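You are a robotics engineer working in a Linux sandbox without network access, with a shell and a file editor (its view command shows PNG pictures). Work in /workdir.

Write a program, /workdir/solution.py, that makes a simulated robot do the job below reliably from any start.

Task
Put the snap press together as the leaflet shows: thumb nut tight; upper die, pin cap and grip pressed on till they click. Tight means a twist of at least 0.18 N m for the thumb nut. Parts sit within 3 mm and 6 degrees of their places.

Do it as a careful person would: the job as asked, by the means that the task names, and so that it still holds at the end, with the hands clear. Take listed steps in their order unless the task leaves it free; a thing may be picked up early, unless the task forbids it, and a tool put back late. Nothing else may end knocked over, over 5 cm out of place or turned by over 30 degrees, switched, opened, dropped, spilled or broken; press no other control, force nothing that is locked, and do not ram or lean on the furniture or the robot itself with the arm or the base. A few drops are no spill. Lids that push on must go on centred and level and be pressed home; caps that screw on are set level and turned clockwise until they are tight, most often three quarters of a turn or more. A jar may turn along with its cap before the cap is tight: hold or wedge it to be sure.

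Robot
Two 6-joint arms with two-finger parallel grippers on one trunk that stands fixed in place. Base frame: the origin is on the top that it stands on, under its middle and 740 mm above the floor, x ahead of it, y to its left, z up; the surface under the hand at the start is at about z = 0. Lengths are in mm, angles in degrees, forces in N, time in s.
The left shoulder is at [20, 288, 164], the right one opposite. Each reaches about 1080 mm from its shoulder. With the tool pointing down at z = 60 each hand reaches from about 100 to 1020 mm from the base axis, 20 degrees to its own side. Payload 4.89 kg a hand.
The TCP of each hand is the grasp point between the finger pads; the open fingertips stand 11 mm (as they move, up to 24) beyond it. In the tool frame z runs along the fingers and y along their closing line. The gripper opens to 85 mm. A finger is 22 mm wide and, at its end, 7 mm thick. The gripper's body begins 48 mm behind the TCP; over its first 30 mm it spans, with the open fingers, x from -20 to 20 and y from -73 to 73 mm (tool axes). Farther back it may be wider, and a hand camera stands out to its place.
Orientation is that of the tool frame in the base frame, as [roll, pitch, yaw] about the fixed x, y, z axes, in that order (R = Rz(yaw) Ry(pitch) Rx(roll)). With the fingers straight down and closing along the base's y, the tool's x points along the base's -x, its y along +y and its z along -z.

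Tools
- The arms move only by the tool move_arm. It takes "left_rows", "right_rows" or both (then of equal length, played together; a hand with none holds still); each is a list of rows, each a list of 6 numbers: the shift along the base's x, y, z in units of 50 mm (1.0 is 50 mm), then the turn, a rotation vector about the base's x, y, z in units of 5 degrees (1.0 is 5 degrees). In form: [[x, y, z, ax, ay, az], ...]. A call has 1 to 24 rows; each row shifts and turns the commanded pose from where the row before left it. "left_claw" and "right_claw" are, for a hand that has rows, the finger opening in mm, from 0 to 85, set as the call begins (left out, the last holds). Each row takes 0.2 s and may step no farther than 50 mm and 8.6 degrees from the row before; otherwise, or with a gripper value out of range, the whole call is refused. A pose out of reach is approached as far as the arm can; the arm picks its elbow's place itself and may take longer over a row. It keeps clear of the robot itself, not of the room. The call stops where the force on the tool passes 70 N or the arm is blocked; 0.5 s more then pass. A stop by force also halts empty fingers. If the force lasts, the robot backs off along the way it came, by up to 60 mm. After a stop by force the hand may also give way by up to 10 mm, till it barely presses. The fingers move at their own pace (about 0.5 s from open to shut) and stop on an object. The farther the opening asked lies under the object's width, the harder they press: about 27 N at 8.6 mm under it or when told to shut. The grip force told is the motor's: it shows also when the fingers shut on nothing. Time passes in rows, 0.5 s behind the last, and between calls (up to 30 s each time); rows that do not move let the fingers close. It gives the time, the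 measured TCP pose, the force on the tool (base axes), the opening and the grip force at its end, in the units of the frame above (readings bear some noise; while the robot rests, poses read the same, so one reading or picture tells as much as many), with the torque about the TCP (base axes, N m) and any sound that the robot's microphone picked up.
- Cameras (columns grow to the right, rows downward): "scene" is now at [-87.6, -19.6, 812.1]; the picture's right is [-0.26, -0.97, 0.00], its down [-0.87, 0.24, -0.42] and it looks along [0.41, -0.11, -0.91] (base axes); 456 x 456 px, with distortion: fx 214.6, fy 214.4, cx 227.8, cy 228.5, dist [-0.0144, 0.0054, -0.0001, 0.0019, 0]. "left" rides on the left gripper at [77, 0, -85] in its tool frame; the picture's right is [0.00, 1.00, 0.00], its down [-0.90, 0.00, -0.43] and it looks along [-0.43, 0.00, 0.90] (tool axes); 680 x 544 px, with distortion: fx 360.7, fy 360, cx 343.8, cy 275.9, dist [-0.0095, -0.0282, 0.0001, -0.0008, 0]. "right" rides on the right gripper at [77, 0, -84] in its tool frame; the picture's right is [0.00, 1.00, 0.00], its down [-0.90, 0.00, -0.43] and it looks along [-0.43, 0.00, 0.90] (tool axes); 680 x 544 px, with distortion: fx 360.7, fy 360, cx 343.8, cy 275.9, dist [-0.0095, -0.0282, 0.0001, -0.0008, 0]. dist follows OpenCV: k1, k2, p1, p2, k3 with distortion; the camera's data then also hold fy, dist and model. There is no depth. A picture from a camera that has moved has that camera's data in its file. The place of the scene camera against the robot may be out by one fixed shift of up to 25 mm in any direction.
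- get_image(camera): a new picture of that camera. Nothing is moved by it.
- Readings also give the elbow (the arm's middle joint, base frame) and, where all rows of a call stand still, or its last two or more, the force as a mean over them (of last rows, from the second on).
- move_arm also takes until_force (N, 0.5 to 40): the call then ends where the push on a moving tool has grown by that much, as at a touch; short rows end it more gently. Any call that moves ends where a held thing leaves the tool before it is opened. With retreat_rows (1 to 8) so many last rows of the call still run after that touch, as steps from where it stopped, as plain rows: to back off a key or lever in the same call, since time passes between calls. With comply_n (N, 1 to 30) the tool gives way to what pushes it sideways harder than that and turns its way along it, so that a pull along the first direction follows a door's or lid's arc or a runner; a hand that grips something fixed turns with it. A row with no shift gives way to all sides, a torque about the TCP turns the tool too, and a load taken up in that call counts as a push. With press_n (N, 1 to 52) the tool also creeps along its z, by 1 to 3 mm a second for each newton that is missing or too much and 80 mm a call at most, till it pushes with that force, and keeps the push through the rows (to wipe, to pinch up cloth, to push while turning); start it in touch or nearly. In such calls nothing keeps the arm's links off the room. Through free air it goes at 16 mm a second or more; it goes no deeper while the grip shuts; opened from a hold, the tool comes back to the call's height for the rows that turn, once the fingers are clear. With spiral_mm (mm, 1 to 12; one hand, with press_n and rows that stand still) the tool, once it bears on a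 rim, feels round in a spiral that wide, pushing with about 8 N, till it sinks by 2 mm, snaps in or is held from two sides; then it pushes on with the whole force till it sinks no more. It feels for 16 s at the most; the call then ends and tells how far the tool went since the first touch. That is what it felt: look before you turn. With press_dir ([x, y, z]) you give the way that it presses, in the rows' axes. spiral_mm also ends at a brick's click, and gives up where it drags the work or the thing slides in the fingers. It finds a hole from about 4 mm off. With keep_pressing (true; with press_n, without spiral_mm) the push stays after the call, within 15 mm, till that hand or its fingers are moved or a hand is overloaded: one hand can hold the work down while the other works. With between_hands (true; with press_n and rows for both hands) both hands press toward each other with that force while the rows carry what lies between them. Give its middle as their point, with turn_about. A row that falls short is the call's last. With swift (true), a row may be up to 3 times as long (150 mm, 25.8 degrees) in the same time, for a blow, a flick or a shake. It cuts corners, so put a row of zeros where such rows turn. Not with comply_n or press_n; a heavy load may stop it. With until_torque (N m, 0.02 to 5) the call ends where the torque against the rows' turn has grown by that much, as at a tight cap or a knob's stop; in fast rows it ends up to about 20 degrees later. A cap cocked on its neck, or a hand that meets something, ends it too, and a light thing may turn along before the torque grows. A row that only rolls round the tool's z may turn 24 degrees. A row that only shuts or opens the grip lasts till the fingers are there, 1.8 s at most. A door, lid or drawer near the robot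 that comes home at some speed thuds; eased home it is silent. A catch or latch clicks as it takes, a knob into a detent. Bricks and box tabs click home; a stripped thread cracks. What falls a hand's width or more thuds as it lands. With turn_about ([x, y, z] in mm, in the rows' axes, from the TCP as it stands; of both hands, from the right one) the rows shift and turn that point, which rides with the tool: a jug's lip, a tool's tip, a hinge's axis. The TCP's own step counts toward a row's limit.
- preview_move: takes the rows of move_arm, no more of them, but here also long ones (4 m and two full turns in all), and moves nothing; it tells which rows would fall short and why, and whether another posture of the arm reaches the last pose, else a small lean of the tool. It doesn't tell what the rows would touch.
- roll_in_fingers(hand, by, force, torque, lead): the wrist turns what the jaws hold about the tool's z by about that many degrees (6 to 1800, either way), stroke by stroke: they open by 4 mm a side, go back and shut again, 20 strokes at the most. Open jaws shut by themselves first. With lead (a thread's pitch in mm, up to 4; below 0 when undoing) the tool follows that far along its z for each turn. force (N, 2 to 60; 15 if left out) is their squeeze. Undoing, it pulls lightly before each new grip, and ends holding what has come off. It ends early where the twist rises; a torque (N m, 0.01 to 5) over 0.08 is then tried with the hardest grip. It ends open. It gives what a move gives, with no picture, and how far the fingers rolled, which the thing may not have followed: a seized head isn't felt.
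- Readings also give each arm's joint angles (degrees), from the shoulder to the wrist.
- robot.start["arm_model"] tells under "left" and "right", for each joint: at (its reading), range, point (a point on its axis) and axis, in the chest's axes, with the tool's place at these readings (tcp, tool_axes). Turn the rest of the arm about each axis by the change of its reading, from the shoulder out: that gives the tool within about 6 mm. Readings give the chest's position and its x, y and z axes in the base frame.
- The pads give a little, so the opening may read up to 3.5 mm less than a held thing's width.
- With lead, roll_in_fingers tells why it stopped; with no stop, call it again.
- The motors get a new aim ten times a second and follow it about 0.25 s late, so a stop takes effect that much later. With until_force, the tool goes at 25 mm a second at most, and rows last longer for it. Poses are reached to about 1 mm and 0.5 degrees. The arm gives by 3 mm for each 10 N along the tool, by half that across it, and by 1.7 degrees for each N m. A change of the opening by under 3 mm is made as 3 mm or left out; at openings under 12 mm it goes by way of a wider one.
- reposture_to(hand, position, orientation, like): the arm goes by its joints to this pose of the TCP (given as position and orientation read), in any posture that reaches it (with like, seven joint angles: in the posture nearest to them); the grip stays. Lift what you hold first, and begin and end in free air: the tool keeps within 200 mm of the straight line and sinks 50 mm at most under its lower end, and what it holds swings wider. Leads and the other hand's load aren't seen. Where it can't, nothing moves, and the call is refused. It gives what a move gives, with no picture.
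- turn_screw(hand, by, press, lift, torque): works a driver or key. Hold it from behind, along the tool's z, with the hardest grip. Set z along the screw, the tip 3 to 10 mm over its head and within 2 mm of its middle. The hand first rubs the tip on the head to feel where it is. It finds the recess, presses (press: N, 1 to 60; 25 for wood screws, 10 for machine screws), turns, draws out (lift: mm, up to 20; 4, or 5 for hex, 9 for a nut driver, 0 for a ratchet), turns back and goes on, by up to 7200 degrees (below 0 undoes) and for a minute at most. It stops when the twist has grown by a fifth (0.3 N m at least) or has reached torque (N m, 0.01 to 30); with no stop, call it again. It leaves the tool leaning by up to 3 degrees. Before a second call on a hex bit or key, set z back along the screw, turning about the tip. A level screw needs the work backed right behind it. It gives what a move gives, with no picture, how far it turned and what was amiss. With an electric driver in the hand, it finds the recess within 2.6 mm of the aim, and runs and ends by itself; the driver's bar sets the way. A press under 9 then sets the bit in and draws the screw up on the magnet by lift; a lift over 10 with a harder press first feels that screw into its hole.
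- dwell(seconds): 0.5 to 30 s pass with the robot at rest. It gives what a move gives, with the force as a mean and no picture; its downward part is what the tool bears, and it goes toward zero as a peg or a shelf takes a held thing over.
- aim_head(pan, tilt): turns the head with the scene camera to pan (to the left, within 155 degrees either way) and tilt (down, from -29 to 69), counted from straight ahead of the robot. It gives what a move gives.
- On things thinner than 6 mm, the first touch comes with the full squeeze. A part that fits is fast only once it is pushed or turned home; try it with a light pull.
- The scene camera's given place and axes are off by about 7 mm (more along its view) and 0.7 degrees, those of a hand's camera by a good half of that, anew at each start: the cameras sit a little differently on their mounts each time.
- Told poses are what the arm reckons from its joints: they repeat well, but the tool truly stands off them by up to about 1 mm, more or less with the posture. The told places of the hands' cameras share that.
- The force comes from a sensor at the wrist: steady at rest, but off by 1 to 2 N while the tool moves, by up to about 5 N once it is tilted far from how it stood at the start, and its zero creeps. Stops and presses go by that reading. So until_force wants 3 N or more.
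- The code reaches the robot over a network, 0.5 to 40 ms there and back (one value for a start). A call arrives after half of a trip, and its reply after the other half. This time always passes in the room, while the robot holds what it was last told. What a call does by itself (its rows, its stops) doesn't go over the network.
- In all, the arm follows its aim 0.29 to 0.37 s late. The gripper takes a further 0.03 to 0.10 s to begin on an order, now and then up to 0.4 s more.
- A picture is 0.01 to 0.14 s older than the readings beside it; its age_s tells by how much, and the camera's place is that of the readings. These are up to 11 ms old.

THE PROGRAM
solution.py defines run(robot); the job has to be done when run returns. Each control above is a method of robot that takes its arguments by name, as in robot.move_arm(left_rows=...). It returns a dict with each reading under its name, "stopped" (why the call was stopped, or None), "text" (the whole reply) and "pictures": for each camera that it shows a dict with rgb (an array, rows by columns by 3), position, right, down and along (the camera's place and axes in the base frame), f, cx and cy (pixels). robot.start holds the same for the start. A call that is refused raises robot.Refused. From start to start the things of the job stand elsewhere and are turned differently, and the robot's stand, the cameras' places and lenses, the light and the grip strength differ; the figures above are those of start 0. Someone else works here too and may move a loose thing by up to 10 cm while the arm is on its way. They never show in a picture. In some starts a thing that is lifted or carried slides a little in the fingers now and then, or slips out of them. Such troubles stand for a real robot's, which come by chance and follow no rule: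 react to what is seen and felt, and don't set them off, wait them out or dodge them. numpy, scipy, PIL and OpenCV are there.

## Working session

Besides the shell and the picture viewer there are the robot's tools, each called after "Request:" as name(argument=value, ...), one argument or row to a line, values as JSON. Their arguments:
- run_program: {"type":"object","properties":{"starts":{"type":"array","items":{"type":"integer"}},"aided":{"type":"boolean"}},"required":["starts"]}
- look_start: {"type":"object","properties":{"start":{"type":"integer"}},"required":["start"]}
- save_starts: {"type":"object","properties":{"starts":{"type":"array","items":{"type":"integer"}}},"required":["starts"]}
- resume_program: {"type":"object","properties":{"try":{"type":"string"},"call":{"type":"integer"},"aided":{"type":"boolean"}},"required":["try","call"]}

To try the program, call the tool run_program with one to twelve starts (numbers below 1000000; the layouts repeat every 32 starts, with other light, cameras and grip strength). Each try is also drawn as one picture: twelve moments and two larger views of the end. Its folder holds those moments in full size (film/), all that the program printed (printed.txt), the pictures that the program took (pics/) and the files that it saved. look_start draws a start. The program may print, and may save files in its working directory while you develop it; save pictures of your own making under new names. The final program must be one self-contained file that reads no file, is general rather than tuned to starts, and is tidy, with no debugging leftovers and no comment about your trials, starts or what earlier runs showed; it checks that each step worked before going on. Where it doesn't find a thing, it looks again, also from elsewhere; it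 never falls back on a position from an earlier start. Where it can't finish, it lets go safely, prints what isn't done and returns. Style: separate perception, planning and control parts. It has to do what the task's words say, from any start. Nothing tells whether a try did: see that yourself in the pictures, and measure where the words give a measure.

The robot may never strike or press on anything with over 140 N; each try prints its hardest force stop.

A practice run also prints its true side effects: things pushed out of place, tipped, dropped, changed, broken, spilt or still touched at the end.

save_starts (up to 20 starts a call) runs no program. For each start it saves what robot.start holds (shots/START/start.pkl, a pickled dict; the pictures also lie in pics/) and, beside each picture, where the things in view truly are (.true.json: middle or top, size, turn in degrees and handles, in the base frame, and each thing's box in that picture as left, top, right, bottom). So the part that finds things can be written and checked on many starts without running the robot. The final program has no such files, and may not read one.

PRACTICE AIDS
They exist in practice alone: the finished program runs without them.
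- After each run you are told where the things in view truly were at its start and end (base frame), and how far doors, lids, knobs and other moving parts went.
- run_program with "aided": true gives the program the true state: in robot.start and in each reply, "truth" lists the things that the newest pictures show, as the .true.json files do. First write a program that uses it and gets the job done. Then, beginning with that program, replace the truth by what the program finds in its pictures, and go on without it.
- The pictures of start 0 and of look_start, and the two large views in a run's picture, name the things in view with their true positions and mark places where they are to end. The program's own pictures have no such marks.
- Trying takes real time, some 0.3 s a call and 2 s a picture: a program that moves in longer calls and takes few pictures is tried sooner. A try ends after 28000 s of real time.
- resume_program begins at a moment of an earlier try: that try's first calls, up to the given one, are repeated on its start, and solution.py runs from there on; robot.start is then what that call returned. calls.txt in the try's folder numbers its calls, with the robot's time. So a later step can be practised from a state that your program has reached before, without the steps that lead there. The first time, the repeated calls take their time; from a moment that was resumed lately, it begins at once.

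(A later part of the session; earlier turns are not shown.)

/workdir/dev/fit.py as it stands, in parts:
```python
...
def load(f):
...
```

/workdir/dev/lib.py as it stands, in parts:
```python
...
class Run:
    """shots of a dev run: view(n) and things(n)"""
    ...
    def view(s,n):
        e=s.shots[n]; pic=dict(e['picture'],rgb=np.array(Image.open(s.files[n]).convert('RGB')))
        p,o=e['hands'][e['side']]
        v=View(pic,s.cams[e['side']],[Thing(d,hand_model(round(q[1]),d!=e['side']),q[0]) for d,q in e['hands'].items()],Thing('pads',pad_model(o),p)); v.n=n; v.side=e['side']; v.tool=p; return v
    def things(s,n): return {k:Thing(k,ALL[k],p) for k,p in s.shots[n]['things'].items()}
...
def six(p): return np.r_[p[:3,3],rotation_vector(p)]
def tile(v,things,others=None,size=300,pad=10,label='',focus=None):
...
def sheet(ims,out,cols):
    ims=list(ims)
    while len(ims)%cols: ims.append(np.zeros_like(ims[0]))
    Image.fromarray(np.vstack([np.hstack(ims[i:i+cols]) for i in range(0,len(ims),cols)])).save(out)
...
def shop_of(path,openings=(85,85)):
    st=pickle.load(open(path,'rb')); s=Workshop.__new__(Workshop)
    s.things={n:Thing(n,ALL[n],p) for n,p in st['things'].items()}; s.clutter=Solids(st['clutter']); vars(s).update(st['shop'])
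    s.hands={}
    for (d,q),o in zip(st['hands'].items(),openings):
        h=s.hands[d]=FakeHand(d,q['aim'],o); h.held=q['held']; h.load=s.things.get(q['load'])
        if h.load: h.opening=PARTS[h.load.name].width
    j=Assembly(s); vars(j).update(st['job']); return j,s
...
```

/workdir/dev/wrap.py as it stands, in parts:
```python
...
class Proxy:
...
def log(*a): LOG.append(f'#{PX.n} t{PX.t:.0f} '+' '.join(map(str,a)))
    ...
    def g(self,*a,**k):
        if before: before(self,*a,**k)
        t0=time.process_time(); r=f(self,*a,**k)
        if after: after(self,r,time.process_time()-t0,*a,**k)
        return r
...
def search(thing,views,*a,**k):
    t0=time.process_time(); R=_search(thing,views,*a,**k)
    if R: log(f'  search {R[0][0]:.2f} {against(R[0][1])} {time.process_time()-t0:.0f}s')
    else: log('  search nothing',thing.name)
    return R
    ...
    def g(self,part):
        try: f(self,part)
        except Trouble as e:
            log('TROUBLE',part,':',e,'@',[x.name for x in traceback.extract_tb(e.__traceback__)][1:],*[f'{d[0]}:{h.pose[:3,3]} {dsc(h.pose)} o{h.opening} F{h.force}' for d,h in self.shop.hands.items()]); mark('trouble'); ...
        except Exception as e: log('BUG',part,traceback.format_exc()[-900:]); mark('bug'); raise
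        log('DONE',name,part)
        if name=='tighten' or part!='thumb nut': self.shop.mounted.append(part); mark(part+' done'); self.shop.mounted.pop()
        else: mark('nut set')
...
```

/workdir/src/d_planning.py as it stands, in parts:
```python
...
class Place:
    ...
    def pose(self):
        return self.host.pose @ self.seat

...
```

```bash
cd /workdir; cat > dev/sum.sh <<'EOF'
#!/bin/bash
# sum.sh RUN [starts...] : troubles and verdicts of runs
n=$(printf %03d $((10#$1))); shift
if [ $# -gt 0 ]; then L=$(for s in "$@"; do echo /workdir/runs/${n}_start$s; done); else L=$(ls -d /workdir/runs/${n}_*); fi
for d in $L; do echo "== $(basename $d) grip $(grep -o ' g[0-9.]* ' $d/log.txt | sort | uniq -c | sort -rn | head -1 | awk '{print $2}')"
grep -E "TROUBLE|BUG|VERDICT|MOUNTED|Error|Refused|heard': '[^s]|slid search|spiral_mm" $d/log.txt | sed -E "s/\{'press_n.*spiral_mm': 3\}/SPIRAL/" | cut -c1-${W:-220}; done
EOF
W=200 dev/sum.sh 38
```

```text
== 038_start0 grip 
#47 t96 TROUBLE edge guide : there is no way to take the edge guide @ ['mount', 'fetch'] l:[330.6 331.  350. ] h-117 t0 camup o85.1 F[ 0.4 -0.4  0.1] r:[ 276.6 -343.4  141.1] h-30 t25 camdn o85.1 F[-0
#55 t121 TROUBLE edge guide : there is no way to take the edge guide @ ['mount', 'fetch'] l:[330.6 330.9 350. ] h-117 t0 camup o85.1 F[ 0.3 -0.2 -0.2] r:[ 369.1 -423.7  102.5] h135 t40 camup o85.1 F[-
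#63 t143 TROUBLE edge guide : there is no way to take the edge guide @ ['mount', 'fetch'] l:[330.5 331.  350. ] h-117 t0 camup o85.1 F[ 0.1 -0.4  0.1] r:[ 282.6 -336.   142. ] h-45 t25 camdn o85.1 F[-
#104 t243 TROUBLE edge guide : there is no way to take the edge guide @ ['mount', 'fetch'] l:[330.1 329.7 350.5] h90 t0 camup o85.1 F[ 0.   0.1 -0.1] r:[ 278.4 -343.7  139.5] h-30 t25 camdn o85.1 F[-0
#112 t268 TROUBLE edge guide : there is no way to take the edge guide @ ['mount', 'fetch'] l:[330.1 329.7 350.5] h90 t0 camup o85.1 F[ 0.2 -0.3  0. ] r:[ 368.  -424.   103.3] h134 t40 camup o85.1 F[-0
#153 t376 TROUBLE edge guide : there is no way to take the edge guide @ ['mount', 'fetch'] l:[330.7 329.5 349.8] h180 t0 camup o85.1 F[ 0.3 -0.6 -0.3] r:[ 278.5 -343.3  141.9] h-31 t25 camdn o85.1 F[-
#161 t394 TROUBLE edge guide : there is no way to take the edge guide @ ['mount', 'fetch'] l:[330.8 329.5 349.8] h180 t0 camup o85.1 F[ 0.4 -0.3 -0.2] r:[ 368.4 -424.3  102.5] h135 t40 camup o85.1 F[-
#161 t394 MOUNTED 0
#166 t409 VERDICT press [330.0, -120.0, 98.0] -90.0 {'guide': 243.6, 'b nut': 241.5, 'r die': 242.4, 'shing': 368.1, 'pring': 241.2, 'ram': 338.1, 'lever': 281.9, 't pin': 289.0, 'n cap': 380.7, ' gri
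== 038_start1 grip g41.6
#105 t191 BUG thumb nut   ~~~~~~~~~~~~~~^^^^^^^^^^^^^^^^^^^^^^^^^^^^^^^^^^^^^^^^^^^^^^^^^^^^^^^^^^^^^^^^^^^^^^^^^^^^^^^^^^^^^^^^^^^
Refused: row 1 steps farther than a row can; nothing moved
#510 t870 TROUBLE pin cap : the part has slipped out of the fingers @ ['mount', 'line_up', 'travel', 'follow', 'play', 'drive'] l:[331.9 430.8 351.4] h-90 t0 camup o85.3 F[ 0.3 -1.1  0.2] r:[ 359.4 -2
#620 t1062 MOUNTED 11
#626 t1072 VERDICT press [330.0, -20.0, 98.0] -90.0 {'guide': 0.0, 'b nut': 4.7, 'r die': 1.0, 'shing': 1.1, 'pring': 1.0, 'ram': 1.0, 'lever': 0.5, 't pin': 0.5, 'n cap': 0.5, ' grip': 0.0}
== 038_start3 grip 
#52 t96 TROUBLE edge guide : there is no way to take the edge guide @ ['mount', 'fetch'] l:[474.2 379.2 122.6] h-74 t25 camdn o85.3 F[-1.2  1.2 -0.2] r:[337.5  28.  255.6] h139 t10 camdn o85.3 F[-0.3 
#60 t124 TROUBLE edge guide : there is no way to take the edge guide @ ['mount', 'fetch'] l:[505.2 259.5  82.1] h105 t40 camup o85.3 F[ 1.3 -2.3 -0.1] r:[337.5  28.  255.6] h139 t10 camdn o85.3 F[-0.3
#69 t152 TROUBLE edge guide : there is no way to take the edge guide @ ['mount', 'fetch'] l:[474.1 377.6 123.6] h-75 t25 camdn o85.3 F[-1.5  1.4  0. ] r:[337.9  18.3 255.8] h139 t10 camdn o85.3 F[-0.2
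#103 t222 BUG edge guide   ~~~~~~~~~~~~~~^^^^^^^^^^^^^^^^^^^^^^^^^^^^^^^^^^^^^^^^^^^^^^^^^^^^^^^^^^^^^^^^^^^^^^^^^^^^^^^^^^^^^^^^^^^
Refused: row 1 steps farther than a row can; nothing moved
#117 t272 TROUBLE edge guide : there is no way to take the edge guide @ ['mount', 'fetch'] l:[473.4 379.4 122.7] h-74 t25 camdn o85.3 F[-0.8  1.9  0.6] r:[362.5   3.9 251.4] h140 t20 camdn o85.3 F[-0.
#157 t377 TROUBLE edge guide : there is no way to take the edge guide @ ['mount', 'fetch'] l:[536.1 256.1  60.4] h120 t55 camup o85.3 F[ 1.4 -2.6  0.8] r:[362.5   3.9 251.1] h140 t20 camdn o85.3 F[-0.
#165 t400 TROUBLE edge guide : there is no way to take the edge guide @ ['mount', 'fetch'] l:[473.3 378.2 125.1] h-75 t25 camdn o85.3 F[-0.9  1.9  0.1] r:[363.7   3.8 250.9] h140 t20 camdn o85.3 F[-0.
#165 t400 MOUNTED 0
#170 t428 VERDICT press [330.0, 30.0, 98.0] -90.0 {'guide': 285.9, 'b nut': 239.9, 'r die': 250.3, 'shing': 393.9, 'pring': 238.5, 'ram': 338.2, 'lever': 292.3, 't pin': 291.0, 'n cap': 355.3, ' grip'
== 038_start4 grip 
#46 t90 TROUBLE edge guide : there is no way to take the edge guide @ ['mount', 'fetch'] l:[336.  486.3 349.8] h180 t0 camup o85.0 F[ 0.1 -0.2  0.3] r:[ 337.  -339.1  143.2] h90 t25 camdn o85.0 F[-0.7
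#54 t125 TROUBLE edge guide : there is no way to take the edge guide @ ['mount', 'fetch'] l:[336.  486.3 349.9] h180 t0 camup o85.0 F[-0.1 -0.4  0.2] r:[ 309.7 -218.8  101.5] h-75 t40 camup o85.0 F[ 0
#62 t153 TROUBLE edge guide : there is no way to take the edge guide @ ['mount', 'fetch'] l:[336.1 486.3 349.9] h180 t0 camup o85.0 F[ 0.  -0.2  0.2] r:[ 335.2 -339.7  142.7] h89 t25 camdn o85.0 F[-0.
#102 t263 TROUBLE edge guide : there is no way to take the edge guide @ ['mount', 'fetch'] l:[330.1 479.9 349.7] h0 t0 camdn o85.0 F[ 0.  -0.2  0. ] r:[ 364.7 -203.7   76. ] h-105 t55 camup o85.0 F[ 0
#110 t299 TROUBLE edge guide : there is no way to take the edge guide @ ['mount', 'fetch'] l:[330.1 479.8 349.7] h0 t0 camdn o85.0 F[ 0.1 -0.4  0.1] r:[ 336.6 -307.4  145.9] h59 t10 camdn o85.0 F[-0.3
#140 t352 TROUBLE edge guide : there is no way to take the edge guide @ ['mount', 'fetch'] l:[331.6 479.8 350. ] h90 t0 camup o85.0 F[ 0.2 -0.7  0.3] r:[ 415.7 -355.8  100.9] h150 t40 camup o85.0 F[ 0
#140 t352 MOUNTED 0
#145 t375 VERDICT press [330.0, 30.0, 98.0] -90.0 {'guide': 344.4, 'b nut': 298.8, 'r die': 250.3, 'shing': 413.2, 'pring': 236.2, 'ram': 338.2, 'lever': 281.0, 't pin': 285.3, 'n cap': 359.4, ' grip'
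== 038_start6 grip g42.8
#115 t225 TROUBLE thumb nut : the left arm finds no free way @ ['mount', 'line_up', 'travel', 'travel'] l:[226.8 265.   65.2] h105 t14 camup o26.4 F[-1.2  0.7 -1.3] r:[ 329.3 -468.3  349.5] h-90 t0 ca
#118 t229 TROUBLE thumb nut : the left arm finds no free way @ ['mount', 'line_up', 'travel', 'travel'] l:[226.8 265.   65.2] h105 t14 camup o26.4 F[-1.1  0.7 -1.3] r:[ 328.5 -468.7  349.2] h-135 t0 c
#121 t232 TROUBLE thumb nut : the left arm finds no free way @ ['mount', 'line_up', 'travel', 'travel'] l:[226.8 265.   65.2] h105 t14 camup o26.4 F[-1.4  0.8 -1.5] r:[ 328.4 -467.4  350.2] h-135 t0 c
#167 t304    [move_arm] SPIRAL l:p[255.5 -25.6  67.3] F[-3.1  2.7 -0.6] T[-0.27 -0.39 -0.56] o26.4 g42.7 stop=stopped in row 2 (left hand): it sank and bears again, or is held from two sides; the comm
#169 t322    [move_arm] SPIRAL l:p[254.7 -25.   65.8] F[ 2.5 -5.4  4.7] T[-0.39 -0.3  -0.61] o26.8 g42.3 stop= {'the left tool went since the first touch': [-1.0, 0.7, -1.4]}
#702 t1285 MOUNTED 11
#707 t1295 VERDICT press [327.0, -21.0, 98.0] -90.0 {'guide': 1.0, 'b nut': 0.3, 'r die': 1.4, 'shing': 0.4, 'pring': 0.0, 'ram': 1.4, 'lever': 1.1, 't pin': 1.1, 'n cap': 1.1, ' grip': 2.2}
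== 038_start7 grip g26.7
#275 t534 TROUBLE guide bushing : the right arm finds no free way @ ['mount', 'fetch', 'g', 'pick', 'travel', 'travel'] l:[329.6 478.8 350.5] h64 t0 camdn o85.3 F[ 0.  -0.1  0. ] r:[279.5 -19.7 128.4]
#285 t553 TROUBLE guide bushing : the right arm finds no free way @ ['mount', 'fetch', 'g', 'pick', 'travel', 'travel'] l:[330.2 479.5 350.5] h123 t0 camup o85.3 F[ 0.1 -0.5 -0.5] r:[279.5 -19.7 128.4
#295 t573 TROUBLE guide bushing : the right arm finds no free way @ ['mount', 'fetch', 'g', 'pick', 'travel', 'travel'] l:[329.5 480.  349.7] h-27 t0 camdn o85.3 F[-0.2 -0.3 -0.7] r:[279.5 -19.7 128.4
#337 t666 TROUBLE guide bushing : the right arm finds no free way @ ['mount', 'fetch', 'g', 'pick', 'travel', 'travel'] l:[328.9 480.6 349.8] h180 t0 camup o85.3 F[ 0.6  0.1 -0.2] r:[361.4   2.3 251.7
#347 t685 TROUBLE guide bushing : the right arm finds no free way @ ['mount', 'fetch', 'g', 'pick', 'travel', 'travel'] l:[328.8 480.4 349.2] h162 t0 camup o85.3 F[ 0.5 -0.3 -0.2] r:[361.4   2.3 251.7
#389 t773 TROUBLE guide bushing : the right arm finds no free way @ ['mount', 'fetch', 'g', 'pick', 'travel', 'travel'] l:[329.  480.9 349.5] h-117 t0 camup o85.3 F[ 0.1 -0.1 -0.7] r:[361.8   3.9 251.
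#399 t792 TROUBLE guide bushing : the right arm finds no free way @ ['mount', 'fetch', 'g', 'pick', 'travel', 'travel'] l:[329.5 481.1 349.9] h135 t0 camup o85.3 F[-0.1 -0.4  0.1] r:[361.8   3.9 251.7
#399 t792 MOUNTED 3
#404 t799 VERDICT press [329.0, 30.0, 98.0] -90.0 {'guide': 1.0, 'b nut': 0.3, 'r die': 250.1, 'shing': 398.7, 'pring': 226.1, 'ram': 338.4, 'lever': 281.3, 't pin': 285.1, 'n cap': 341.6, ' grip': 36
```

```bash
cd /workdir; ls shots | tr '\n' ' '; echo; cat dev/data.py | head -40; ls shots/0; python3 - <<'EOF'
import json,glob
for s in sorted(int(d.split('/')[-1]) for d in glob.glob('/workdir/shots/*')):
    T={}
    for f in glob.glob(f'/workdir/shots/{s}/**/*.true.json',recursive=True):
        j=json.load(open(f))
        for t in (j if isinstance(j,list) else j.get('things',j)):
            T[t['name']]=t
    if s==0: print(T['edge guide'])
    y0=T['press frame']['centre'][1]
    def f(n):
        t=T.get(n)
        return f"{t['centre'][0]:4.0f},{t['centre'][1]-y0:5.0f},{t['centre'][2]:3.0f} y{t.get('yaw',0):4.0f} t{t.get('tilt',0):3.0f}" if t else ' '*26
    print(f'{s:3d} y0{y0:5.0f}','|',' | '.join(f(n) for n in('edge guide','thumb nut','guide bushing','return spring','pin cap','lever grip')))
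EOF
```

```text
0 1 10 11 12 13 14 15 16 17 18 19 2 20 21 22 23 24 25 26 27 28 29 3 30 31 4 5 6 7 8 9 
import pickle,glob,re
def sets(k='00[78]'):
    D={}
    for f in sorted(glob.glob('/workdir/runs/'+k+'_start*/data.pkl')):
        s=int(re.search(r'start(\d+)',f).group(1)); D[s]={e['side'][0]+'_'+e['name']:e for e in pickle.load(open(f,'rb'))}
    return dict(sorted(D.items()))
def truth(d):
    T={}
    for e in d.values():
        for t in e['truth'] or []: T[t['name']]=t
    return T
pics
start.pkl
{'name': 'edge guide', 'centre': [302.0, -357.0, 26.0], 'size': [30.0, 164.0, 21.0], 'yaw': 177.0, 'tilt': 38, 'foot_top_z': [8.0, 43.0]}
  0 y0 -120 |  302, -237, 26 y 177 t 38 |  216,  240,  8 y  79 t  0 |  331,  321, 27 y -11 t  0 |  429,  137, 10 y   0 t 90 |                            |                           
  1 y0  -20 |  344, -289, 29 y  -1 t  0 |  373,  362,  8 y 115 t  0 |  222,  232, 19 y -85 t  0 |  457,  251, 12 y -81 t 82 |  303, -228, 15 y -22 t  0 |  252, -427, 12 y-123 t 89
  2 y0  -70 |  339, -287, 29 y  -5 t  0 |  263,  329, 16 y -97 t  0 |  357,  245, 27 y  20 t  0 |  365,  138, 13 y  97 t  0 |  280, -275, 15 y  -1 t  0 |  277, -333, 20 y-156 t 89
  3 y0   30 |  369, -277, 24 y 176 t 25 |  333,  232, 16 y 122 t  0 |                            |  345,  167, 21 y-155 t  0 |  270, -273, 15 y  42 t  0 |  373, -397, 19 y  46 t 87
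  4 y0   30 |  334, -339, 26 y  -9 t  9 |                            |  285,  363, 19 y-128 t  0 |  254,  144, 13 y 107 t  0 |  260, -275, 15 y  90 t  0 |  259, -398, 16 y-152 t 96
  5 y0   30 |  357, -286, 29 y   2 t  0 |  216,  369,  8 y  38 t  0 |  257,  228, 27 y 147 t  0 |  301,  175, 21 y  13 t  0 |  313, -288, 15 y 156 t  0 |  316, -429, 12 y 115 t 89
  6 y0  -20 |  376, -280, 29 y  -4 t  0 |  228,  290, 12 y  64 t 45 |  339,  357, 19 y-150 t  0 |  454,  177, 10 y -85 t 90 |  259, -362, 15 y  89 t  0 |  319, -401, 17 y -20 t 98
  7 y0   30 |  340, -280, 29 y   0 t  0 |  352,  345,  8 y  26 t  0 |  204,  328, 13 y-121 t 79 |  372,  142, 13 y -99 t  0 |  251, -251, 15 y-132 t  0 |  314, -431, 12 y -85 t 89
  8 y0  -20 |  367, -239, 29 y-175 t  0 |  281,  356,  8 y-124 t  0 |  355,  244, 27 y 116 t  0 |  252,  146, 13 y-102 t  0 |  314, -379, 15 y-104 t  0 |  361, -408, 12 y -92 t 89
  9 y0 -120 |  340, -280, 29 y   0 t  0 |  224,  349,  8 y-159 t  0 |  340,  368, 19 y -43 t  0 |  338,  174, 21 y-177 t  0 |  281, -372, 15 y  86 t  0 |  280, -312, 20 y   5 t 89
 10 y0  -20 |  330, -291, 29 y  -7 t  0 |  286,  237, 16 y 139 t  0 |  355,  364, 19 y-139 t  0 |  449,  272, 10 y -94 t 90 |  282, -284, 15 y 150 t  0 |  329, -432, 12 y-125 t 89
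 11 y0  -70 |  379, -296, 25 y  -1 t 31 |  239,  241, 16 y -54 t  0 |  259,  350, 19 y -45 t  0 |  420,  137, 13 y -24 t  0 |  264, -312, 15 y 159 t  0 |  309, -254, 20 y   3 t 89
 12 y0   30 |  308, -220, 25 y 170 t 37 |  249,  241, 16 y  41 t  0 |  303,  361, 19 y-155 t  0 |  434,  142, 13 y-141 t  0 |  301, -408,  7 y  81 t  0 |  251, -425, 12 y  89 t 89
 13 y0 -120 |  344, -288, 29 y  -5 t  0 |  311,  340,  9 y-137 t 14 |  241,  293, 27 y-135 t  0 |  443,  334, 13 y-123 t  0 |                            |  336, -449, 12 y  53 t 89
 14 y0   30 |  360, -261, 29 y -12 t  0 |  280,  324, 16 y  58 t  0 |  353,  248, 27 y-157 t  0 |  395,  348, 10 y-179 t 90 |  260, -275, 15 y  90 t  0 |  296, -343, 20 y 166 t 89
 15 y0   30 |  340, -280, 29 y   0 t  0 |  232,  355,  8 y-105 t  0 |  215,  293, 19 y  28 t  0 |  356,  196, 21 y-106 t  0 |                            |                           
 16 y0   30 |  334, -274, 29 y   3 t  0 |  305,  313, 16 y -50 t  0 |                            |  377,  130, 10 y  -9 t 90 |  289, -306, 15 y  -1 t  0 |  281, -430, 12 y  64 t 89
 17 y0  -70 |  339, -278, 29 y  -1 t  0 |  267,  339,  9 y-138 t 14 |  335,  322, 27 y-158 t  0 |  430,  142, 13 y -49 t  0 |  268, -247, 15 y  67 t  0 |  346, -403, 17 y -29 t 81
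 18 y0   30 |  339, -405, 15 y 100 t 10 |  216,  314,  8 y 127 t  0 |  309,  283, 27 y  13 t  0 |  303,  209, 21 y -77 t  0 |  333, -264, 15 y  49 t  0 |  299, -320, 20 y  34 t 89
 19 y0   30 |  345, -292, 29 y  -5 t  0 |  288,  348,  8 y  51 t  0 |                            |  415,  128, 10 y  -1 t 90 |  286, -357, 15 y -88 t  0 |  319, -420, 16 y -33 t 82
 20 y0   30 |  326, -258, 29 y 175 t  0 |  237,  276, 16 y 161 t  0 |  323,  258, 27 y 157 t  0 |  421,  251, 21 y  -5 t  0 |  253, -244, 15 y  -7 t  0 |  354, -435, 12 y 104 t 89
 21 y0 -120 |  340, -270, 29 y   7 t  0 |  301,  335, 12 y-180 t 46 |  228,  357, 19 y 157 t  0 |  431,  350, 10 y -26 t 90 |  300, -280, 15 y   8 t  0 |  311, -390, 17 y-167 t 80
 22 y0   30 |  340, -280, 29 y   0 t  0 |  287,  361,  8 y 118 t  0 |  289,  278, 27 y 100 t  0 |  415,  126, 10 y   2 t 90 |  362, -399,  7 y -51 t  0 |  284, -367, 20 y  93 t 89
 23 y0   30 |  343, -293, 29 y -22 t  0 |  262,  265, 16 y -63 t  0 |  200,  324, 13 y  92 t 79 |  444,  286, 10 y  91 t 90 |  260, -278, 15 y  93 t  0 |  263, -348, 44 y  93 t  0
 24 y0  -70 |  352, -269, 29 y 176 t  0 |  365,  360,  8 y  -1 t  0 |  235,  354, 19 y -23 t  0 |  351,  163, 21 y -20 t  0 |  286, -309, 15 y-143 t  0 |  364, -454, 12 y 106 t 89
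 25 y0   30 |  340, -280, 29 y   0 t  0 |  328,  370,  8 y 121 t  0 |                            |  345,  144, 13 y 175 t  0 |                            |  275, -378, 19 y 141 t 87
 26 y0   30 |  340, -280, 29 y   0 t  0 |  222,  369,  8 y  18 t  0 |  306,  239, 27 y -92 t  0 |  309,  171, 21 y -86 t  0 |  390, -382, 15 y 114 t  0 |  274, -415, 15 y 171 t 96
 27 y0  -20 |  340, -280, 29 y   0 t  0 |  242,  273, 16 y 122 t  0 |  348,  322, 27 y  90 t  0 |  448,  235, 10 y  92 t 90 |  281, -306, 15 y -41 t  0 |  305, -397, 17 y-175 t 98
 28 y0  -20 |  340, -280, 29 y   0 t  0 |  255,  339, 10 y  12 t 33 |  341,  232, 27 y 121 t  0 |  428,  153, 10 y   7 t 90 |  295, -321, 15 y -19 t  0 |                           
 29 y0  -70 |  340, -280, 29 y   0 t  0 |  349,  340,  9 y-152 t 14 |  248,  368, 19 y-140 t  0 |  264,  164, 21 y -23 t  0 |  385, -336, 15 y  -3 t  0 |  262, -248, 20 y  54 t 89
 30 y0   30 |  363, -346, 26 y -17 t  9 |  249,  317, 16 y -14 t  0 |  295,  262, 27 y -24 t  0 |  427,  231, 21 y 105 t  0 |  284, -316, 15 y  -7 t  0 |  254, -376, 19 y-165 t 90
 31 y0   30 |  363, -354, 24 y  -4 t  9 |  283,  368,  8 y -30 t  0 |  260,  300, 27 y  59 t  0 |  381,  338, 13 y  98 t  0 |  253, -288, 15 y -12 t  0 |  290, -366, 20 y  87 t 89
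```

```bash
cd /workdir; for s in 0 3 4; do head -14 runs/038_start$s/log.txt | cut -c1-220; grep -n "edge guide" runs/038_start$s/log.txt | sed -n 1,6p | cut -c1-200; done; cat > /tmp/t30.py <<'EOF'
exec(open('/workdir/dev/lib.py').read())
ims=[]
for s in (0,3,4):
    R=Run(f'038_start{s}'); ns=sorted(R.shots)
    st=sorted(int(re.search(r'state(\d+)',f).group(1)) for f in glob.glob(R.dir+'/state*.pkl'))
    job,shop=shop_of(R.dir+f'/state{st[2]}.pkl'); g=shop.things['edge guide']
    print(s,st,six(g.pose),g.pose[:3,:3])
    use=[n for n in ns if st[0]<n<=st[2]][:3]
    for n in use: ims.append(tile(R.view(n),[g],size=560,pad=50,label=f'{s} {n}'))
sheet(ims,'/tmp/o.png',3)
EOF
python3 /tmp/t30.py
```

```text
#8 t8   search 0.71 press c[ 330.74 -108.29  106.65] ax[ 0. -0.  1.] err[ 0.74 11.71  8.65] tilt 0 2s
#41 t57   calib 0.58 press c[ 330.08 -109.34  106.65] ax[-0. -0.  1.] err[ 0.08 10.66  8.65] tilt 0 [ 2.95  4.01 -0.97  0.18  0.11 -0.03] [ 1.35 -0.63  9.42 -0.04  0.09 -0.53]
#41 t57   search 0.74 leaflet c[ 546.41 -357.66  131.41] ax[0. 0. 1.] err[-24.59  -0.66  -1.59] tilt 0 3s
#41 t57   search 0.71 small board c[345.49 121.65  14.85] ax[ 0. -0.  1.] err[ 0.49  0.65 -0.15] tilt 0 8s
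#41 t57   search 0.62 lever board c[ 335.59 -398.61   14.85] ax[-0. -0.  1.] err[ 0.59 -0.61 -0.15] tilt 0 13s
#41 t57   search 0.62 edge guide c[ 302.25 -357.58   24.43] ax[-0.66  0.02  0.75] err[ 0.25 -0.58 -1.57] tilt 38 8s
#41 t57   search 0.72 lever grip c[ 279.07 -502.56   19.39] ax[-0.05  1.    0.06] err[0.07 0.44 0.39] tilt 87 9s
#41 t57   search 0.63 guide bushing c[332.58 200.29  26.3 ] ax[-0. -0.  1.] err[ 1.58 -0.71 -0.7 ] tilt 0 6s
#41 t57   search 0.57 return spring c[429.32  16.6   10.75] ax[ 0.03 -1.    0.05] err[ 0.32 -0.4   0.75] tilt 90 6s
#41 t57   search 0.73 thumb nut c[216.64 119.11   7.46] ax[-0. -0.  1.] err[ 0.64 -0.89 -0.54] tilt 0 7s
#41 t57   search 0.68 pin cap c[ 261.76 -420.33   14.85] ax[-0. -0.  1.] err[ 0.76 -0.33 -0.15] tilt 0 7s
#41 t57 == state survey
#47 t96   search 0.72 edge guide c[ 302.66 -357.97   27.1 ] ax[-0.63  0.03  0.78] err[ 0.66 -0.97  1.1 ] tilt 38 4s
#47 t96   plan none 13s
6:#41 t57   search 0.62 edge guide c[ 302.25 -357.58   24.43] ax[-0.66  0.02  0.75] err[ 0.25 -0.58 -1.57] tilt 38 8s
13:#47 t96   search 0.72 edge guide c[ 302.66 -357.97   27.1 ] ax[-0.63  0.03  0.78] err[ 0.66 -0.97  1.1 ] tilt 38 4s
15:#47 t96 TROUBLE edge guide : there is no way to take the edge guide @ ['mount', 'fetch'] l:[330.6 331.  350. ] h-117 t0 camup o85.1 F[ 0.4 -0.4  0.1] r:[ 276.6 -343.4  141.1] h-30 t25 camdn o85.1 F
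17:#55 t121   search 0.77 edge guide c[ 303.82 -356.78   25.61] ax[-0.62  0.03  0.78] err[ 1.82  0.22 -0.39] tilt 38 4s
19:#55 t121 TROUBLE edge guide : there is no way to take the edge guide @ ['mount', 'fetch'] l:[330.6 330.9 350. ] h-117 t0 camup o85.1 F[ 0.3 -0.2 -0.2] r:[ 369.1 -423.7  102.5] h135 t40 camup o85.1 
21:#63 t143   search 0.77 edge guide c[ 303.96 -357.45   25.38] ax[-0.64  0.03  0.77] err[ 1.96 -0.45 -0.62] tilt 38 3s
#8 t8   search 0.66 press c[326.78  49.31 106.65] ax[-0. -0.  1.] err[-3.22 19.31  8.65] tilt 0 2s
#40 t51   calib 0.61 press c[330.51  41.58 106.65] ax[-0. -0.  1.] err[ 0.51 11.58  8.65] tilt 0 [-4.47  4.82 -3.63  0.01  0.13 -0.07] [-1.85  0.92 17.62  0.24  0.58  0.12]
#40 t51   search 0.71 leaflet c[ 544.94 -213.18  131.41] ax[ 0. -0.  1.] err[-24.06   2.82  -1.59] tilt 0 4s
#40 t51   search 0.69 small board c[329.96 276.31  14.85] ax[ 0. -0.  1.] err[-0.04  1.31 -0.15] tilt 0 8s
#40 t51   search 0.65 lever board c[ 333.68 -255.64   14.85] ax[-0. -0.  1.] err[ 1.68  0.36 -0.15] tilt 0 12s
#40 t51   search 0.50 edge guide c[482.07 351.01   9.43] ax[ 0.1  -0.    0.99] err[113.07 598.01 -14.57] tilt 25 9s
#40 t51   search 0.69 lever grip c[ 374.85 -365.24   19.73] ax[-0.84  0.53  0.06] err[1.85 1.76 0.73] tilt 87 9s
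#40 t51   search 0.66 guide bushing c[219.71 359.7   17.89] ax[-0. -0.  1.] err[ 0.71  0.7  -1.11] tilt 0 6s
#40 t51   search 0.65 return spring c[345.36 198.1   20.25] ax[ 0. -0.  1.] err[ 0.36  1.1  -0.75] tilt 0 5s
#40 t51   search 0.73 thumb nut c[333.56 263.02  15.05] ax[ 0. -0.  1.] err[ 0.56  1.02 -0.95] tilt 0 6s
#40 t51   search 0.68 pin cap c[ 272.07 -241.92   15.25] ax[-0. -0.  1.] err[2.07 1.08 0.25] tilt 0 6s
#40 t51 == state survey
#46 t88   search 0.40 edge guide c[481.81 351.02   6.16] ax[0.04 0.   1.  ] err[112.81 598.02 -17.84] tilt 25 2s
#52 t96   search 0.48 edge guide c[481.32 349.15   6.07] ax[-0.04  0.01  1.  ] err[112.32 596.15 -17.93] tilt 25 2s
6:#40 t51   search 0.50 edge guide c[482.07 351.01   9.43] ax[ 0.1  -0.    0.99] err[113.07 598.01 -14.57] tilt 25 9s
13:#46 t88   search 0.40 edge guide c[481.81 351.02   6.16] ax[0.04 0.   1.  ] err[112.81 598.02 -17.84] tilt 25 2s
14:#52 t96   search 0.48 edge guide c[481.32 349.15   6.07] ax[-0.04  0.01  1.  ] err[112.32 596.15 -17.93] tilt 25 2s
16:#52 t96 TROUBLE edge guide : there is no way to take the edge guide @ ['mount', 'fetch'] l:[474.2 379.2 122.6] h-74 t25 camdn o85.3 F[-1.2  1.2 -0.2] r:[337.5  28.  255.6] h139 t10 camdn o85.3 F[-0
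18:#60 t124   search 0.49 edge guide c[481.46 349.31   7.58] ax[-0.04  0.    1.  ] err[112.46 596.31 -16.42] tilt 25 3s
20:#60 t124 TROUBLE edge guide : there is no way to take the edge guide @ ['mount', 'fetch'] l:[505.2 259.5  82.1] h105 t40 camup o85.3 F[ 1.3 -2.3 -0.1] r:[337.5  28.  255.6] h139 t10 camdn o85.3 F[-
#8 t8   search 0.54 press c[336.15  47.14 106.65] ax[ 0. -0.  1.] err[ 6.15 17.14  8.65] tilt 0 3s
#40 t52   calib 0.60 press c[330.46  41.15 106.65] ax[-0.  0.  1.] err[ 0.46 11.15  8.65] tilt 0 [  2.61  -1.02 -10.75   0.2   -0.34   0.37] [ 1.25  3.2  -4.24  0.01 -0.45  0.17]
#40 t52   search 0.65 leaflet c[ 571.74 -232.7   131.41] ax[ 0. -0.  1.] err[-23.26  -6.7   -1.59] tilt 0 4s
#40 t52   search 0.73 small board c[330.56 275.18  14.85] ax[0. 0. 1.] err[ 0.56  0.18 -0.15] tilt 0 6s
#40 t52   search 0.66 lever board c[ 342.38 -245.16   14.85] ax[-0. -0.  1.] err[ 2.38 -0.16 -0.15] tilt 0 11s
#40 t52   search 0.67 edge guide c[ 336.55 -309.24   27.02] ax[ 0.01 -0.18  0.98] err[ 2.55 -0.24  1.02] tilt 9 9s
#40 t52   search 0.70 lever grip c[ 261.81 -368.34   15.46] ax[-0.88 -0.46 -0.11] err[ 2.81 -0.34 -0.54] tilt 96 9s
#40 t52   search 0.68 guide bushing c[286.58 392.85  18.18] ax[-0. -0.  1.] err[ 1.58 -0.15 -0.82] tilt 0 7s
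#40 t52   search 0.67 return spring c[253.97 174.46  13.34] ax[-0. -0.  1.] err[-0.03  0.46  0.34] tilt 0 6s
#40 t52   search 0.76 thumb nut c[240.94 331.78  15.25] ax[-0. -0.  1.] err[ 0.94 -0.22 -0.75] tilt 0 7s
#40 t52   search 0.68 pin cap c[ 262.12 -244.69   15.05] ax[-0. -0.  1.] err[2.12 0.31 0.05] tilt 0 7s
#40 t52 == state survey
#46 t90   search 0.84 edge guide c[ 334.71 -309.62   25.9 ] ax[-0.02 -0.16  0.99] err[ 0.71 -0.62 -0.1 ] tilt 9 4s
#46 t90   plan none 23s
6:#40 t52   search 0.67 edge guide c[ 336.55 -309.24   27.02] ax[ 0.01 -0.18  0.98] err[ 2.55 -0.24  1.02] tilt 9 9s
13:#46 t90   search 0.84 edge guide c[ 334.71 -309.62   25.9 ] ax[-0.02 -0.16  0.99] err[ 0.71 -0.62 -0.1 ] tilt 9 4s
15:#46 t90 TROUBLE edge guide : there is no way to take the edge guide @ ['mount', 'fetch'] l:[336.  486.3 349.8] h180 t0 camup o85.0 F[ 0.1 -0.2  0.3] r:[ 337.  -339.1  143.2] h90 t25 camdn o85.0 F[-
17:#54 t125   search 0.84 edge guide c[ 334.61 -309.74   25.88] ax[-0.03 -0.15  0.99] err[ 0.61 -0.74 -0.12] tilt 9 3s
19:#54 t125 TROUBLE edge guide : there is no way to take the edge guide @ ['mount', 'fetch'] l:[336.  486.3 349.9] h180 t0 camup o85.0 F[-0.1 -0.4  0.2] r:[ 309.7 -218.8  101.5] h-75 t40 camup o85.0 F
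21:#62 t153   search 0.84 edge guide c[ 334.68 -309.61   25.76] ax[-0.02 -0.16  0.99] err[ 0.68 -0.61 -0.24] tilt 9 3s
0 [41, 47, 55, 63, 104, 112, 153, 161] [ 310.   -362.18   17.47   29.46  -30.88  -88.93] [[-0.05  0.78 -0.62]
 [-1.   -0.04  0.03]
 [-0.    0.62  0.78]]
3 [40, 52, 60, 69, 103, 117, 157, 165] [481.84 344.2   -2.78   1.84  -1.91 -90.59] [[-0.01  1.   -0.04]
 [-1.   -0.01  0.  ]
 [ 0.    0.04  1.  ]]
4 [40, 46, 54, 62, 102, 110, 140] [ 335.68 -303.17   16.44    6.32   -7.49   80.62] [[ 0.16 -0.99 -0.03]
 [ 0.97  0.16 -0.15]
 [ 0.16 -0.    0.99]]
```

View /tmp/o.png

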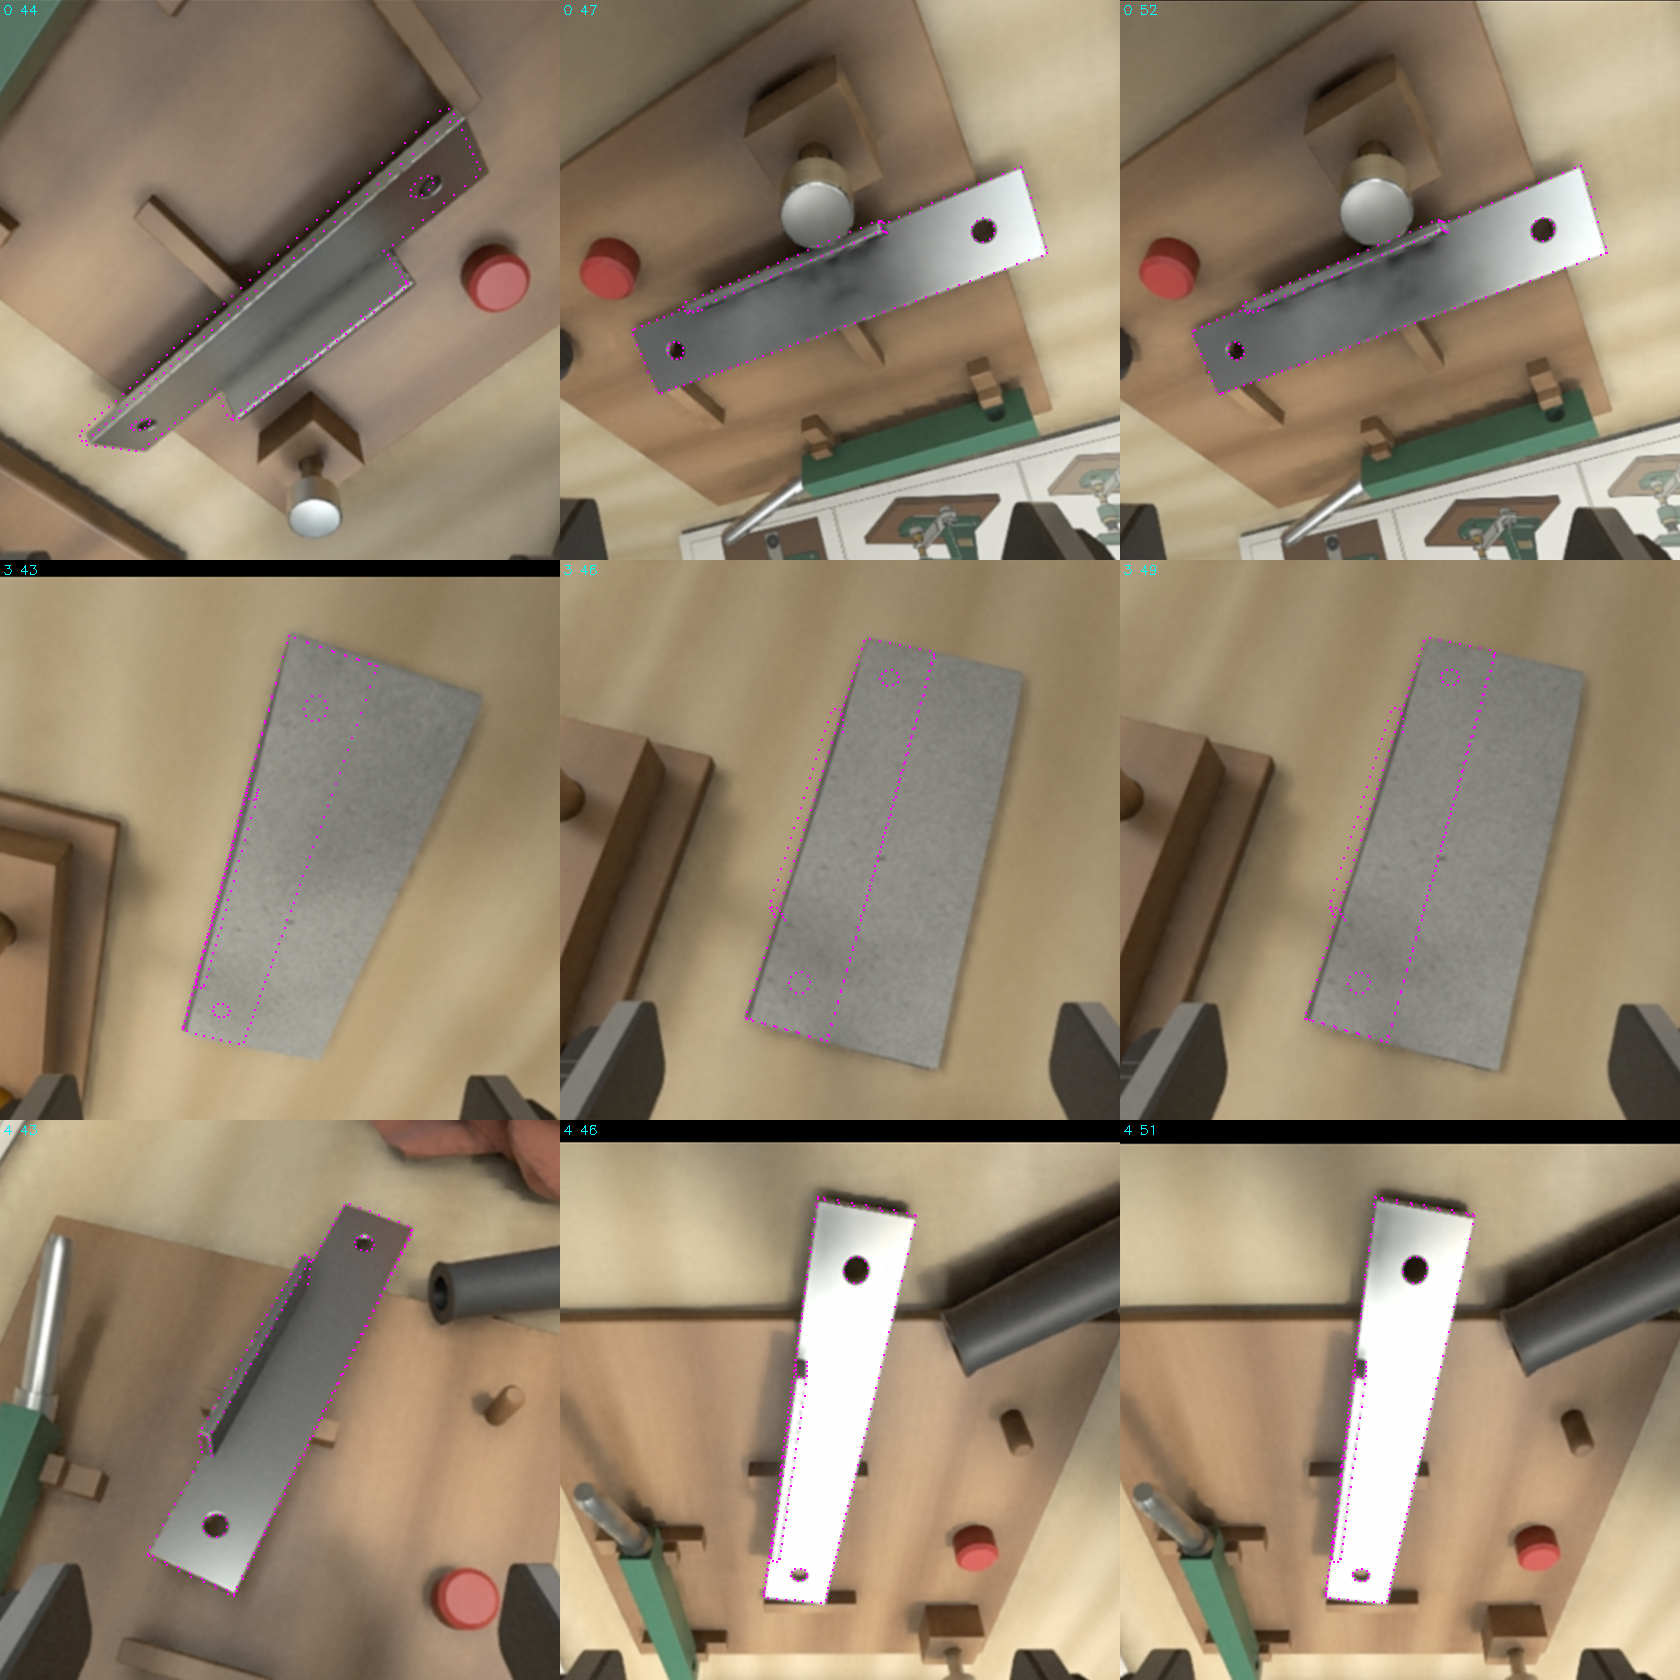

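```bash
cd /workdir; awk '/picked thumb nut/,/DONE tighten/' runs/038_start1/log.txt | cut -c1-230 | head -60; echo; awk '/DONE mount pivot pin/,/DONE mount pin cap/' runs/038_start1/log.txt | cut -c1-260; ls -la --time-style=full-iso runs/038_start*/log.txt | awk '{print $7,$9}'
```

```text
#98 t174   picked thumb nut opening 28.0 cpu 1s
#98 t174 == state picked thumb nut
#105 t191 BUG thumb nut   ~~~~~~~~~~~~~~^^^^^^^^^^^^^^^^^^^^^^^^^^^^^^^^^^^^^^^^^^^^^^^^^^^^^^^^^^^^^^^^^^^^^^^^^^^^^^^^^^^^^^^^^^^
  File "solution.py", line 1727, in look_from
    hand.follow(route, FULL_OPENING)
    ~~~~~~~~~~~^^^^^^^^^^^^^^^^^^^^^
  File "solution.py", line 1618, in follow
    self.play(poses[:-1] or [self.aim], claw)
    ~~~~~~~~~^^^^^^^^^^^^^^^^^^^^^^^^^^^^^^^^
  File "solution.py", line 1564, in play
    return drive({self: poses}, {self: claw}, **options)
  File "solution.py", line 1494, in drive
    reply = leader.robot.move_arm(**call, **options)
  File "solution.py", line 2247, in call
    r=f(**a); s.n+=1; s.t=r.get('t',s.t); s.last=r
           ~~~~~~~~~~~~^^
Refused: row 1 steps farther than a row can; nothing moved

#105 t191 == state bug
#119 t213   press [0.58, 0.49, 0.51] [330.06 -20.31  -0.    -0.04  -0.01   0.07] [330.0, -20.0, 98.0]
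#119 t213   gauge 0.48 h50 t20 camup views 3 d[ 1.16 -0.27  0.87] r[-0.02 -1.52  0.01] slack [0. 0. 0.] [-0.46 -1.13  0.56] [ 0.22 -0.32 -1.12] thumb nut c[261.15 -13.13  60.51] ax[0.01 0.02 1.  ] err[ 0.15 -0.13 -0.49] tilt 3 | h
#122 t220    [move_arm] {'until_force': 6} l:p[256.8 -19.6  68.4] F[1.3 0.7 0.9] T[-0.08  0.12  0.05] o27.6 g42.0 stop=stopped in row 7 (left hand): ASKED 
#122 t220   slide left 0.45 F[1.3 0.7 0.9] off [ 0.1   0.26  0.45 -0.03  0.05  0.01]
#128 t224   inspect [0.58, 0.56, 0.57] off [-0.08  1.3  -0.04] thumb nut c[259.96 -14.06  47.94] ax[-0.    0.01  1.  ] err[-0.04  0.94 -0.06] tilt 0
#128 t224 DONE mount thumb nut
#128 t224 == state nut set
#149 t286    [move_arm] {'until_torque': 0.24} r:p[253.7  -6.8  64.4] F[-2.1 -2.  -0.3] T[ 0.09 -0.26  0.21] o27.2 g41.6 stop=stopped in row 18 (right hand): the torque grew by the amount asked; the commanded pose is now the measu
#152 t291   stroke 0.24 reached True aside [-0.02  0.02  0.  ] nut 167.0 [260.0, -15.0, 47.0]
#155 t296    [move_arm] {'until_torque': 0.24} r:p[249.3 -11.   64. ] F[-2.4 -2.8 -0.8] T[ 0.24 -0.16  0.27] o26.7 g41.4 stop=stopped in row 13 (right hand): the torque grew by the amount asked; the commanded pose is now the measu
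#158 t301   stroke 0.24 reached True aside [-0.13  0.1  -0.  ] nut 82.0 [260.0, -15.0, 47.0]
#164 t314   stroke 0.42 reached False aside [-0.13  0.11  0.  ] nut 42.0 [260.0, -15.0, 47.0]
#172 t324   inspect [0.39, 0.0, 0.11, 0.72] off [-1.25  0.53  1.24] thumb nut c[258.79 -14.84  43.72] ax[0. 0. 1.] err[-1.21  0.16 -3.28] tilt 0
#172 t324 DONE tighten thumb nut

#485 t824 DONE mount pivot pin
#485 t824 == state pivot pin done
#492 t840   search 0.65 pin cap c[ 305.39 -246.74   15.01] ax[ 0. -0.  1.] err[2.39 1.26 0.01] tilt 0 2s
#492 t840   plan right to pivot pin tip r7.2 h10.0 pick h180 t40 camup 2s
#496 t851   follow 0.37 d[-0.5   0.31 -0.3 ] pin cap c[ 304.89 -246.42   14.7 ] ax[0. 0. 1.] err[ 1.89  1.58 -0.3 ] tilt 0
#502 t859   follow 0.44 d[-0.09  0.23 -0.54] pin cap c[ 304.8  -246.2    14.16] ax[0. 0. 1.] err[ 1.8   1.8  -0.84] tilt 0
#508 t867   picked pin cap opening 20.0 cpu 0s
#508 t867 == state picked pin cap
#510 t870    [move_arm] {} r:p[ 359.4 -206.3  102.3] F[ 0.7  3.1 -0.8] T[-0.28  0.11  0.27] o0.0 g34.0 stop=stopped in row 5 (right hand): the held thing left the tool; the commanded pose is now the measured one 
#510 t870 TROUBLE pin cap : the part has slipped out of the fingers @ ['mount', 'line_up', 'travel', 'follow', 'play', 'drive'] l:[331.9 430.8 351.4] h-90 t0 camup o85.3 F[ 0.3 -1.1  0.2] r:[ 359.4 -206.3  102.3] h-177 t42 camup o0.0 F[ 0.7  3.1 -0.8]
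#510 t870 == state trouble
#520 t882   search 0.40 pin cap c[ 329.5  -208.69   21.44] ax[-0.  0. -1.] err[3.5  3.31 6.44] tilt 0 2s
#526 t892   search 0.63 pin cap c[ 326.71 -210.67   14.46] ax[-0. -0.  1.] err[ 0.71  1.33 -0.54] tilt 0 2s
#526 t892   plan right to pivot pin tip r7.2 h10.0 pick h-160 t40 camup 3s
#529 t900   follow 0.43 d[ 0.37  0.26 -0.67] pin cap c[ 327.08 -210.42   13.8 ] ax[0. 0. 1.] err[ 1.08  1.58 -1.2 ] tilt 0
#532 t903   follow 0.45 d[ 0.35  0.19 -0.3 ] pin cap c[ 327.42 -210.23   13.49] ax[0. 0. 1.] err[ 1.42  1.77 -1.51] tilt 0
#538 t911   picked pin cap opening 19.6 cpu 0s
#538 t911 == state picked pin cap
#548 t929   press [0.51, 0.55, 0.57] [330.64 -21.22   0.83  -0.03  -0.04   0.22] [330.0, -20.0, 98.0]
#548 t929   gauge 0.60 h-165 t52 camdn views 3 d[ 2.91  1.2  -0.85] r[-0.4   1.05 -0.51] slack [0. 0. 0.] [-0.64  0.3   0.38] [ 1.44 -0.66 -0.63] pin cap c[369.99  10.03 178.97] ax[ 1.   -0.    0.03] err[ 0.99 -0.97  0.97] tilt 89 | host [ 24.16  30.34 179.16]
#557 t948    [move_arm] {'until_force': 3} l:p[280.1  15.4 187.1] F[-0.2 -1.5 -1. ] T[ 0.03 -0.06  0.13] o0.0 g33.9 stop=stopped in row 8 (left hand): ASKED 
#558 t950    [move_arm] {'until_force': 6} r:p[372.2  12.9 188.7] F[ 3.   3.9 -0.9] T[-0.32  0.16  0.43] o19.6 g42.4 stop=stopped in row 7 (right hand): ASKED 
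#558 t950   slide left 0.17 F[ 3.   3.9 -0.9] off [ 0.17 -0.13  0.22  0.31  0.13 -0.12]
#562 t956    [move_arm] {} l:p[280.6  15.5 187.1] F[-7.8 -0.5 -0.9] T[0.03 0.01 0.08] o0.0 g33.3 r:p[371.8  12.6 189.7] F[11.6  2.6 -1.3] T[-0.3   0.    0.47] o19.6 g41.6 stop= {'heard': 'snap'}
#570 t962   inspect [0.45, 0.38, 0.43] off [ 0.92 -0.65  0.78] pin cap c[354.26   8.67 180.77] ax[ 1.   -0.02  0.01] err[ 1.26 -1.33  0.77] tilt 90
#570 t962 DONE mount pin cap
03:58:11.301056941 runs/038_start0/log.txt
04:19:40.627417032 runs/038_start1/log.txt
03:58:56.680007718 runs/038_start3/log.txt
03:57:46.801605255 runs/038_start4/log.txt
04:25:06.268796642 runs/038_start6/log.txt
04:07:45.833739112 runs/038_start7/log.txt
```

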